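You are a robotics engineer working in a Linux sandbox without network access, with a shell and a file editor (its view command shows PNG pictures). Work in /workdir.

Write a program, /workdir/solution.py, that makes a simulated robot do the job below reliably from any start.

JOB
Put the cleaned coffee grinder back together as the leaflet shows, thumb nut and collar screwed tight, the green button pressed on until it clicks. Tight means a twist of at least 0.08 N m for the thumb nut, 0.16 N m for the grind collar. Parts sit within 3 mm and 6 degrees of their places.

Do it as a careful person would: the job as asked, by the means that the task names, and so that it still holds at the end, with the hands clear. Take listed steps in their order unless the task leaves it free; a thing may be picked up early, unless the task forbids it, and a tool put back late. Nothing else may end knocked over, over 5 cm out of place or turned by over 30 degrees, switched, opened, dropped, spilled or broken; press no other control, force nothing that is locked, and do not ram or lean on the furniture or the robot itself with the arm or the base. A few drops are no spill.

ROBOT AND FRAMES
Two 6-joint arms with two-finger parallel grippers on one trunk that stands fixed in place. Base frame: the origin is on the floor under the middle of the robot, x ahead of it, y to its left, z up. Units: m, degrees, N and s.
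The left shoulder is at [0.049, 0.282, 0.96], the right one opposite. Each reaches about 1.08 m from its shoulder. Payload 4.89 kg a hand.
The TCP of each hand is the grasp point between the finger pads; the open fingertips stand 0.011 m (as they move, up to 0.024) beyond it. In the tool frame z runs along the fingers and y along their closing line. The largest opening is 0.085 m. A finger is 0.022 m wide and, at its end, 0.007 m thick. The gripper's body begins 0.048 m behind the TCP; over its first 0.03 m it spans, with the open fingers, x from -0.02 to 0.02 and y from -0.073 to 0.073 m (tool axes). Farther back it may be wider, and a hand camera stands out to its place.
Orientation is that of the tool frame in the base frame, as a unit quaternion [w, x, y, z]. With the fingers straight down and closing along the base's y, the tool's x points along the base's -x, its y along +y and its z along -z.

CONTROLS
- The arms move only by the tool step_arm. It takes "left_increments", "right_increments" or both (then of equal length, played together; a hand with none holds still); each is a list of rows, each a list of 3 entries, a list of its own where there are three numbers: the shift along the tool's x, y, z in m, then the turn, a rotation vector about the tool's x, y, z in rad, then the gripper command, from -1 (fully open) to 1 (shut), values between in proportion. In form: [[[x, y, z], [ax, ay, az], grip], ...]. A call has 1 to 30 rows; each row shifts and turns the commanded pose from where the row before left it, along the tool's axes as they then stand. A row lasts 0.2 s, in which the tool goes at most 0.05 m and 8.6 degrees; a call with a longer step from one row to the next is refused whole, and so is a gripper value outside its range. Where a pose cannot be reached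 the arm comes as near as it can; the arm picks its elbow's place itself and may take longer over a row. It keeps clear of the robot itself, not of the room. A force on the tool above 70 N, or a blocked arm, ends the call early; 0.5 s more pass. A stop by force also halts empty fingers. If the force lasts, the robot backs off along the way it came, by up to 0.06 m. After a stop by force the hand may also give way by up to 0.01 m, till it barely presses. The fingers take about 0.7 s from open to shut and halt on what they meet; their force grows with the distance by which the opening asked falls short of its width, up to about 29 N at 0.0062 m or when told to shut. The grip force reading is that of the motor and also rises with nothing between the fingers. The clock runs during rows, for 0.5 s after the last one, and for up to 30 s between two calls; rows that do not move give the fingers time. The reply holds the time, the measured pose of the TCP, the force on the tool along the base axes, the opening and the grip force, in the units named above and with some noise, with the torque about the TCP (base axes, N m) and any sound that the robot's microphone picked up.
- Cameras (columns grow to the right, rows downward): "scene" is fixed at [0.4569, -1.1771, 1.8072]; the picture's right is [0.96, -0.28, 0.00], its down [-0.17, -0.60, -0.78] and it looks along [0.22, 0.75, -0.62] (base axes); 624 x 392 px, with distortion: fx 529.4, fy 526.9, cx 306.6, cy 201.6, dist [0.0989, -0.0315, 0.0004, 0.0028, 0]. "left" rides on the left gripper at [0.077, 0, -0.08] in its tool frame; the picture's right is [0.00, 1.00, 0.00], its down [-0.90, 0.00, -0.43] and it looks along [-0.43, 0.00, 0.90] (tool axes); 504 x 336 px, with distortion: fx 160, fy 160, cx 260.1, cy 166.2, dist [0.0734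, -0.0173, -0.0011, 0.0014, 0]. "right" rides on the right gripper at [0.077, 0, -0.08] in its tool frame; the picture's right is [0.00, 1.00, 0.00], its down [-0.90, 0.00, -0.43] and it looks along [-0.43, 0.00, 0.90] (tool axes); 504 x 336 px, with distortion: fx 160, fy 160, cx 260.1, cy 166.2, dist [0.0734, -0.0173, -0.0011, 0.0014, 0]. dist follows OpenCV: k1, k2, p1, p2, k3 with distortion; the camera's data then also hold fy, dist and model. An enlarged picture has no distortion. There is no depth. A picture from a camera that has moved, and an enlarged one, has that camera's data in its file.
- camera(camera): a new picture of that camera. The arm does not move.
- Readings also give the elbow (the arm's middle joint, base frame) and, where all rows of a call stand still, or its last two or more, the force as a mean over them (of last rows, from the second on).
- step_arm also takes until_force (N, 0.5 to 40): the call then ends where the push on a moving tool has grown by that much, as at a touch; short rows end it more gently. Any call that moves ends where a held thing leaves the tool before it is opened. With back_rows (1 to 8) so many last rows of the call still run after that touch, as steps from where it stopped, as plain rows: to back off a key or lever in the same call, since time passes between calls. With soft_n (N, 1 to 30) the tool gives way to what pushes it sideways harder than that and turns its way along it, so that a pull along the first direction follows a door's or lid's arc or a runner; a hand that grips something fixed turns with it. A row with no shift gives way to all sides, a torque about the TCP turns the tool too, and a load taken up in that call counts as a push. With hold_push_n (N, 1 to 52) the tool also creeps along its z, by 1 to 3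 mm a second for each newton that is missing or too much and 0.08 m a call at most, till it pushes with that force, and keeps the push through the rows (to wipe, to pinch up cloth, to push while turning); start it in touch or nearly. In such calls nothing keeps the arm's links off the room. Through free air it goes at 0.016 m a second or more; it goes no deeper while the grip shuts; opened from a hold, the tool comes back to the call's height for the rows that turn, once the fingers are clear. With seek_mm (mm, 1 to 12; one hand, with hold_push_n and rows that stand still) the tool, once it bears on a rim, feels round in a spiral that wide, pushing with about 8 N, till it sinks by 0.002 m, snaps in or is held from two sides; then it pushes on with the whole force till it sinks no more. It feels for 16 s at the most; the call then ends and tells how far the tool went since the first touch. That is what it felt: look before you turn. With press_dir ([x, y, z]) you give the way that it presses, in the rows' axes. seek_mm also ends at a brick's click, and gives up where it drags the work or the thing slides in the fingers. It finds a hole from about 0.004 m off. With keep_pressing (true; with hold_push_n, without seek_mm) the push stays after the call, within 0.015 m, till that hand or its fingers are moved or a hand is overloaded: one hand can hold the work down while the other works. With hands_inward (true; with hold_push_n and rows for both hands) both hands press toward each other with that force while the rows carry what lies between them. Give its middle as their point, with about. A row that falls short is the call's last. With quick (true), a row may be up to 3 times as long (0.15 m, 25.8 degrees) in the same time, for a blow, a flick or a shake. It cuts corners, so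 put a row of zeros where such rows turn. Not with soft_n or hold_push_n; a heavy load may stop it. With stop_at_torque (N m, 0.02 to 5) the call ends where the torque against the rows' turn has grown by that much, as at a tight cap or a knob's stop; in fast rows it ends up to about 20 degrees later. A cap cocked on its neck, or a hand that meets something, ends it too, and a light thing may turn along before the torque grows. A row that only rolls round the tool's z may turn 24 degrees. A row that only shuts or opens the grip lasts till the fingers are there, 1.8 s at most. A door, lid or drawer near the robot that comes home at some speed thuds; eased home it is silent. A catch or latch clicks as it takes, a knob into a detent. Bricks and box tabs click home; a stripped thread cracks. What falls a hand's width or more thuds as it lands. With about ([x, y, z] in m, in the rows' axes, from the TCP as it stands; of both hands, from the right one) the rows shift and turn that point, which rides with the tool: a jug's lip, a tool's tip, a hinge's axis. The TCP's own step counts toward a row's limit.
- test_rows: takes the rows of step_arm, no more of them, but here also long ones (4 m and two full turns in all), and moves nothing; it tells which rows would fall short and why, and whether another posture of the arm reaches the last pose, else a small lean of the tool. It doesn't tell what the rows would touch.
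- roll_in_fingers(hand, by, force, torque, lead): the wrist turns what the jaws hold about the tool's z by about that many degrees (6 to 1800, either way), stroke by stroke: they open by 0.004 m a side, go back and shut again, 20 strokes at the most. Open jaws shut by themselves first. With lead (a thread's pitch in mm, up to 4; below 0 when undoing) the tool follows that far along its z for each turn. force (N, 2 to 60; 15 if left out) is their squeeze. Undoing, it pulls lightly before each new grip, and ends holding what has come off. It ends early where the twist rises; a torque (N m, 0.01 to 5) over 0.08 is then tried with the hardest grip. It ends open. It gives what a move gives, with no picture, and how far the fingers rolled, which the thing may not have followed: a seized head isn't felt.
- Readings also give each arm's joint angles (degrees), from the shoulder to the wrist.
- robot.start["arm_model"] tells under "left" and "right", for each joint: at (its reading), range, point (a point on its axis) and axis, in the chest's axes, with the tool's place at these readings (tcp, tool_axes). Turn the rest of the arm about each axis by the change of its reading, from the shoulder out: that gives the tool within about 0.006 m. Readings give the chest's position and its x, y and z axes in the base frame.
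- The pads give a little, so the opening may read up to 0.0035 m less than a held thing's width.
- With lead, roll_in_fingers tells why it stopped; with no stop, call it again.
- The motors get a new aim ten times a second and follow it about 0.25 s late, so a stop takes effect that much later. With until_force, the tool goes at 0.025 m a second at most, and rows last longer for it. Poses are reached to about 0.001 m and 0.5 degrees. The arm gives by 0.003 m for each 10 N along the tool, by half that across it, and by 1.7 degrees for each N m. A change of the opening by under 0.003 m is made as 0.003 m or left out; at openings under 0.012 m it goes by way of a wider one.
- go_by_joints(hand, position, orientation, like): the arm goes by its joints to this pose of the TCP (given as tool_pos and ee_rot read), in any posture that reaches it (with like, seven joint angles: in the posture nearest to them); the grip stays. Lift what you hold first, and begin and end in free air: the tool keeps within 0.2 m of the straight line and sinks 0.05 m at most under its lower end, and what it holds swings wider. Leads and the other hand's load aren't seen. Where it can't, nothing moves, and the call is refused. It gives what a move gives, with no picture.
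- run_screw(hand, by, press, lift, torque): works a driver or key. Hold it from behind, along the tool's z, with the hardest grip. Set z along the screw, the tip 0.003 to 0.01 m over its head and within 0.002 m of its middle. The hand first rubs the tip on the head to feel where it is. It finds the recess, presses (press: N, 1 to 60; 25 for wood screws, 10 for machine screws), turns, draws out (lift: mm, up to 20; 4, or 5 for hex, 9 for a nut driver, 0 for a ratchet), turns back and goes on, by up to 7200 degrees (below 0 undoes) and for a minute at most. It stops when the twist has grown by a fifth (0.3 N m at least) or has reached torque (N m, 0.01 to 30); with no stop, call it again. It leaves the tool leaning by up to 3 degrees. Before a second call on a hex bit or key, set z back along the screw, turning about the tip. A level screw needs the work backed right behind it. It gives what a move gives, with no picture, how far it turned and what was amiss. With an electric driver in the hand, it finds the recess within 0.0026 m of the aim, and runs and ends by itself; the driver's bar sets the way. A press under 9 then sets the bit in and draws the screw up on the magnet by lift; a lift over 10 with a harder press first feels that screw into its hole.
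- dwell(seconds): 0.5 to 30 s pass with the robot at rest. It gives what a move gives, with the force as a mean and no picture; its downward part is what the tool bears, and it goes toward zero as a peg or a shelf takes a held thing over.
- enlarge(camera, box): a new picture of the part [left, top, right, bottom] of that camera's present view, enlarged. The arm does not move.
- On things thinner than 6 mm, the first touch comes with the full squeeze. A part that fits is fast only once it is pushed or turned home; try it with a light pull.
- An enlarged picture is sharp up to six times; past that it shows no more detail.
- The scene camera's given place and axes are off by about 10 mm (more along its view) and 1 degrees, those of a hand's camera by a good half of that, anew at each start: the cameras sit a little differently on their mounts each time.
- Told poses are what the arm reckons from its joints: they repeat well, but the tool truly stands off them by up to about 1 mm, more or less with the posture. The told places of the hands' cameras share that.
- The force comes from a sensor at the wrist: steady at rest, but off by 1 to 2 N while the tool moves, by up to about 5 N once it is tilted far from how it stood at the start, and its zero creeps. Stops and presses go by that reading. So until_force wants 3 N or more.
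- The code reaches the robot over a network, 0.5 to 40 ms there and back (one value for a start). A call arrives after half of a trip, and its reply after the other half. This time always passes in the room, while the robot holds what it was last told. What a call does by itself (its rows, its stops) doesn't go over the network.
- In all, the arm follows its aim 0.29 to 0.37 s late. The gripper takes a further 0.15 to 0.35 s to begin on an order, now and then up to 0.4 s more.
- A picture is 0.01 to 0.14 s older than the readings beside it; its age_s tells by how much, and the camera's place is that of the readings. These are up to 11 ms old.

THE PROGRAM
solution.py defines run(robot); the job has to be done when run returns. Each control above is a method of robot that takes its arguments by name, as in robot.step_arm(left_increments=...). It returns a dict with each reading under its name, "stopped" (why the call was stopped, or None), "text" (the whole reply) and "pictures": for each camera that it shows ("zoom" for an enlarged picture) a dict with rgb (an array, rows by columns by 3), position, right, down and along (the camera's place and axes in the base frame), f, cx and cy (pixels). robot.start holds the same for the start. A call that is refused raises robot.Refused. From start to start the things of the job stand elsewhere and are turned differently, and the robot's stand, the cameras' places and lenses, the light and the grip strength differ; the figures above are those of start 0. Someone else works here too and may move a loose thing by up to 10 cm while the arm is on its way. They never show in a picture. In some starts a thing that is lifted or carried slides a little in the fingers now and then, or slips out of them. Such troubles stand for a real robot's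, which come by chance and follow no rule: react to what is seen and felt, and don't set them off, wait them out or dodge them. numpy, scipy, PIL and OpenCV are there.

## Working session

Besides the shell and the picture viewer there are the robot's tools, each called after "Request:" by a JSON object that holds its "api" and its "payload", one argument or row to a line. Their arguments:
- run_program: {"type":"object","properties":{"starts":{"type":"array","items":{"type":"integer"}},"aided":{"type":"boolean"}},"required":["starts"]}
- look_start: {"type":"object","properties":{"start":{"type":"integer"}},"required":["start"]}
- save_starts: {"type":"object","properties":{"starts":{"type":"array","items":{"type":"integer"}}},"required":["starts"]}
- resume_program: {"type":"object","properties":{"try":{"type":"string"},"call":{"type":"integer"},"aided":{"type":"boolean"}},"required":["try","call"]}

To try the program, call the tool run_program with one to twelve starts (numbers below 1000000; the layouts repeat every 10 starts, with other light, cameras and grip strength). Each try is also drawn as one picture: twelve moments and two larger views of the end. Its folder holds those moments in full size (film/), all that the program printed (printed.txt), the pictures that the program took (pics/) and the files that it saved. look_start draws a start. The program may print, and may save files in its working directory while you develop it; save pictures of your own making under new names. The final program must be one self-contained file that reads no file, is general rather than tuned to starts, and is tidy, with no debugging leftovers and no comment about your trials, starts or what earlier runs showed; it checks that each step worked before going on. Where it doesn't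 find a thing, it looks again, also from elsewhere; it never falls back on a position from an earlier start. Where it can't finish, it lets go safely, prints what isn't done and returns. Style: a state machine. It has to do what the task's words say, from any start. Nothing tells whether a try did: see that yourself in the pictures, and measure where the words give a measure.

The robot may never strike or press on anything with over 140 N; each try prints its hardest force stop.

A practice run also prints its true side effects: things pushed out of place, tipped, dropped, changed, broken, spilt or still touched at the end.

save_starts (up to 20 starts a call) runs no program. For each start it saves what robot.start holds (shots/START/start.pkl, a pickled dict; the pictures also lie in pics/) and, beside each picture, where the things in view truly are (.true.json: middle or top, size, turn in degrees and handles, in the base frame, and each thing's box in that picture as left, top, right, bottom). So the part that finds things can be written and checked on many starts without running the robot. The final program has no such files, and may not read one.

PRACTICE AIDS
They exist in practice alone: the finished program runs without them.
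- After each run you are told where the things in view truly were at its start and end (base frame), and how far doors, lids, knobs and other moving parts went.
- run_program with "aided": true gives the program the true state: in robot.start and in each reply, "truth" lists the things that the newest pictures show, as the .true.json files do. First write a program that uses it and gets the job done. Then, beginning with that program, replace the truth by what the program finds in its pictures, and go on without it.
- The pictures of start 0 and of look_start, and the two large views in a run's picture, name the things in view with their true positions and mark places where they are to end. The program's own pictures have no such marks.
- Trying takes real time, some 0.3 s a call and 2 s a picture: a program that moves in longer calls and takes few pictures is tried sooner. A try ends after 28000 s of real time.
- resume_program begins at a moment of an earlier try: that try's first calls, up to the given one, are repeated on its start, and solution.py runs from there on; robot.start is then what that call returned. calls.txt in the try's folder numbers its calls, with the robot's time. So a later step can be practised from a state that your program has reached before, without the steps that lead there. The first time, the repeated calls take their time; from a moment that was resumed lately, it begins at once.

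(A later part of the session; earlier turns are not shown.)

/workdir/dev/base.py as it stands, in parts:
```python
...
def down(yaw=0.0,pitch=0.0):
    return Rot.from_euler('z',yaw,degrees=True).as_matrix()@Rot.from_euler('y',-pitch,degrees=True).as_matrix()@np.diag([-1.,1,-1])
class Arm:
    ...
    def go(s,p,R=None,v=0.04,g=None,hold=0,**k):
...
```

View /workdir/runs/002_start0/film.png

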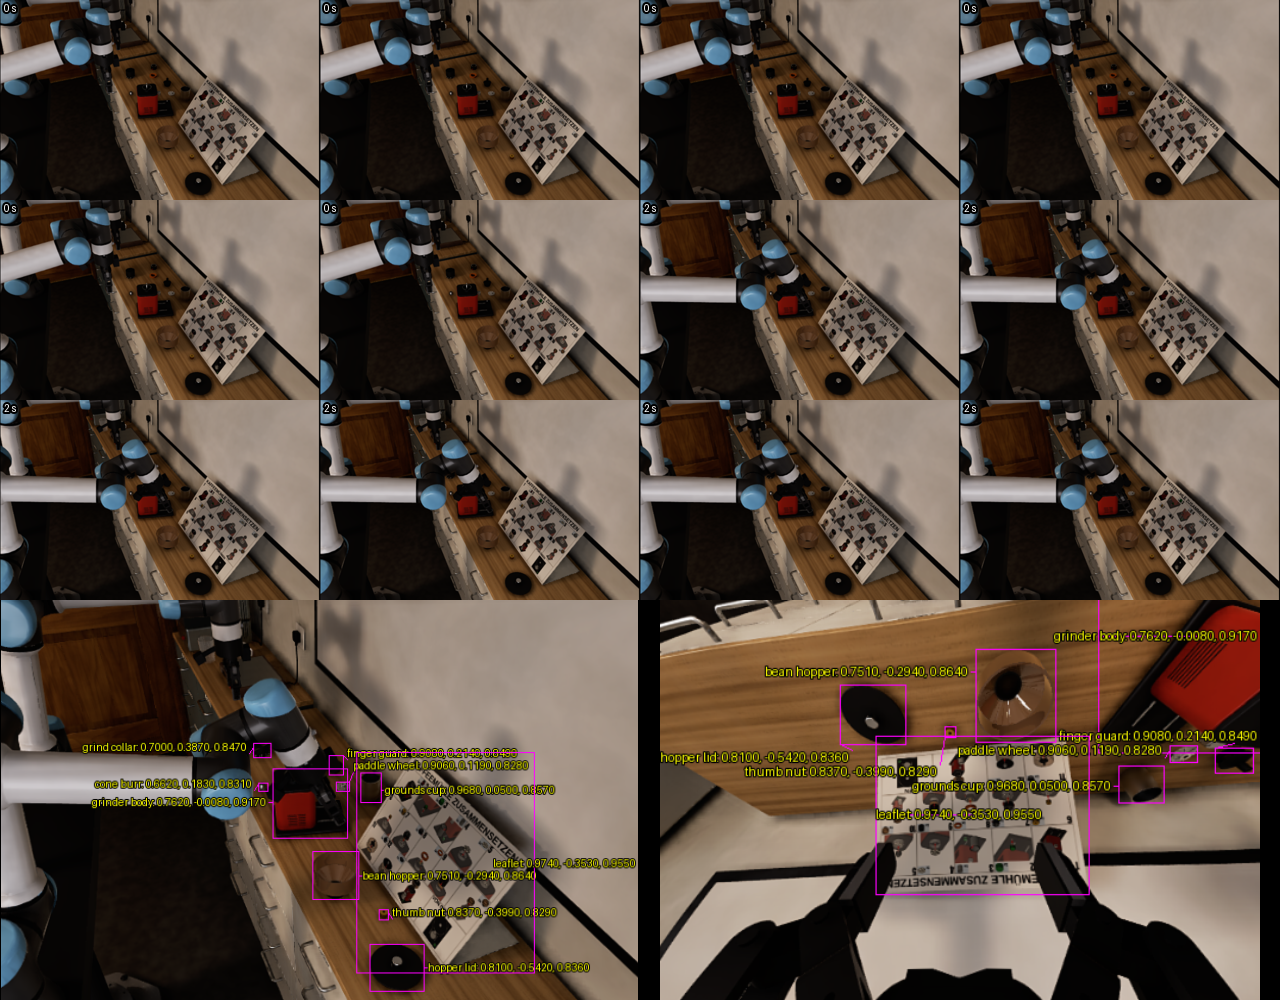

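```bash
cd /workdir; cat > dev/stitch.py <<'E'
import json,glob,sys,numpy as np,cv2
def stitch(files,f,box):
    x0,y0,x1,y1=box
    W,H=int((x1-x0)*f),int((y1-y0)*f)
    out=np.zeros((H,W,3),np.uint8)
    for p in files:
        j=json.load(open(p[:-4]+'.json'));im=cv2.imread(p)
        s=f/j['f']
        M=np.array([[s,0,-j['cx']*s-x0*f],[0,s,-j['cy']*s-y0*f]])
        w=cv2.warpAffine(im,M,(W,H),flags=cv2.INTER_CUBIC);m=cv2.warpAffine(np.ones(im.shape[:2],np.uint8),M,(W,H),flags=cv2.INTER_NEAREST)
        m=cv2.erode(m,np.ones((5,5)))
        out[m>0]=w[m>0]
    return out
if __name__=='__main__':
    o=stitch(sorted(glob.glob('runs/002_start0/pics/*zoom.png')),1200,(-0.55,-0.4,0.7,0.6))
    cv2.imwrite('/tmp/m.png',o[::-1,::-1])
E
python3 dev/stitch.py
```

```text
(no output)
```

View /tmp/m.png

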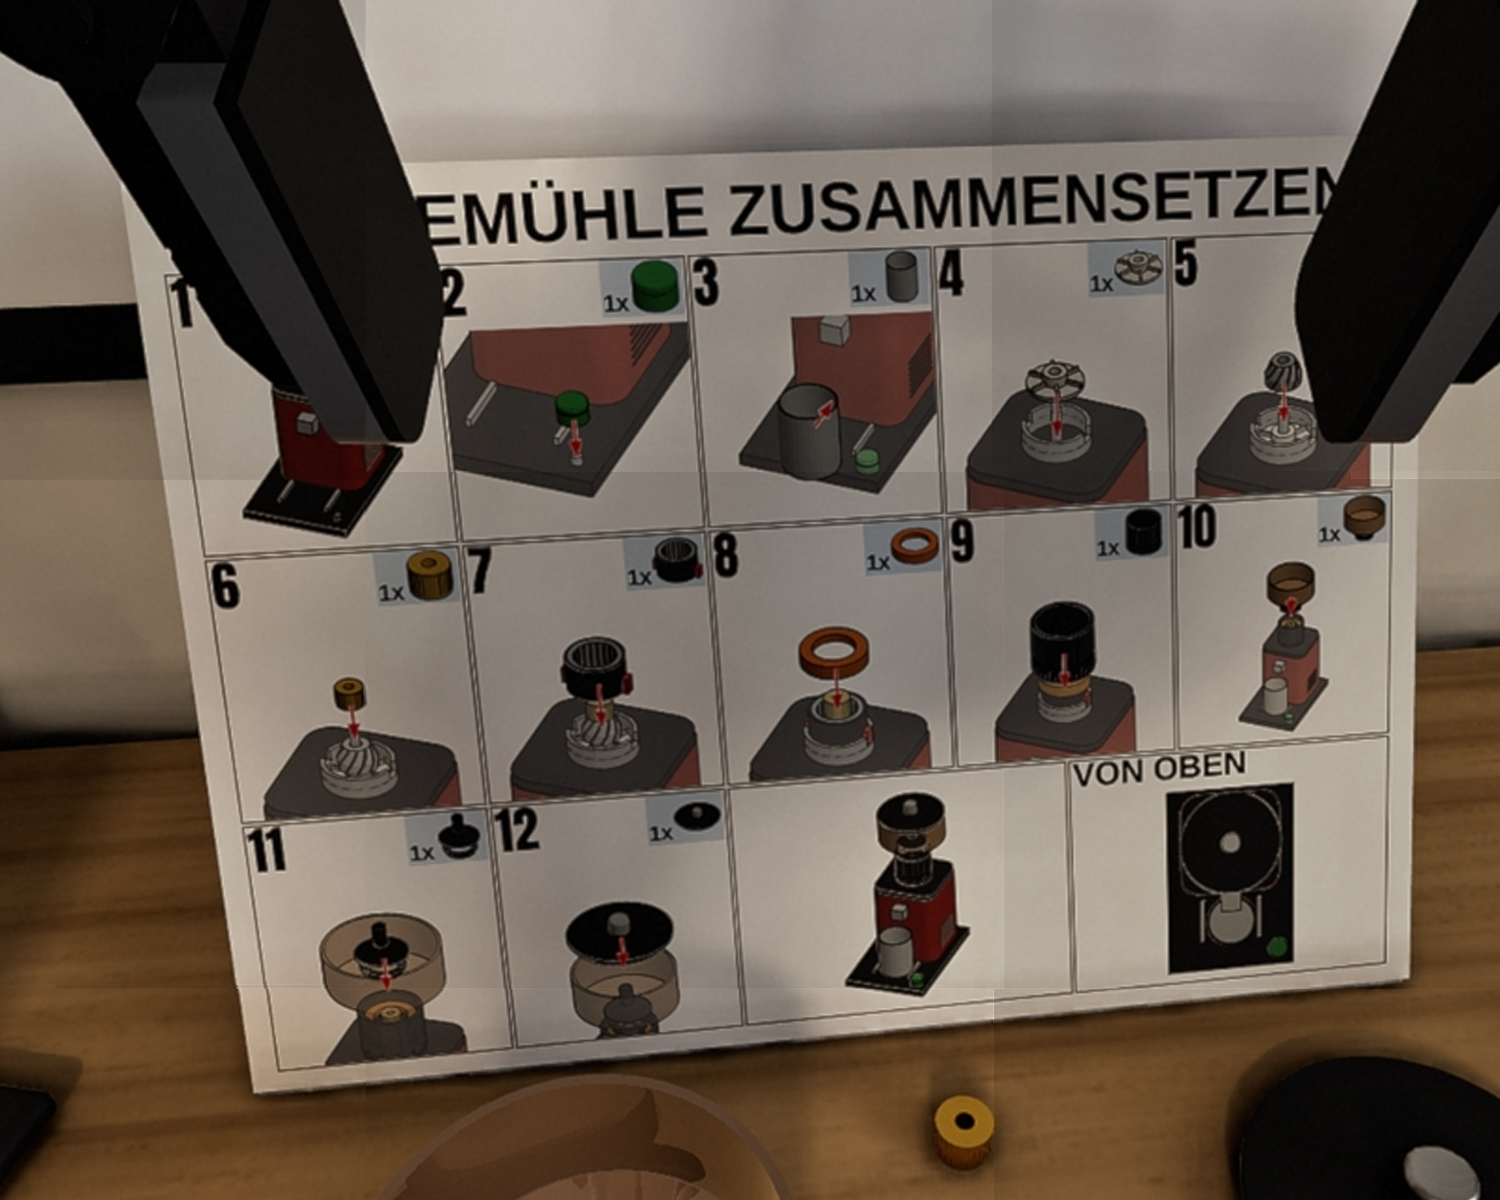

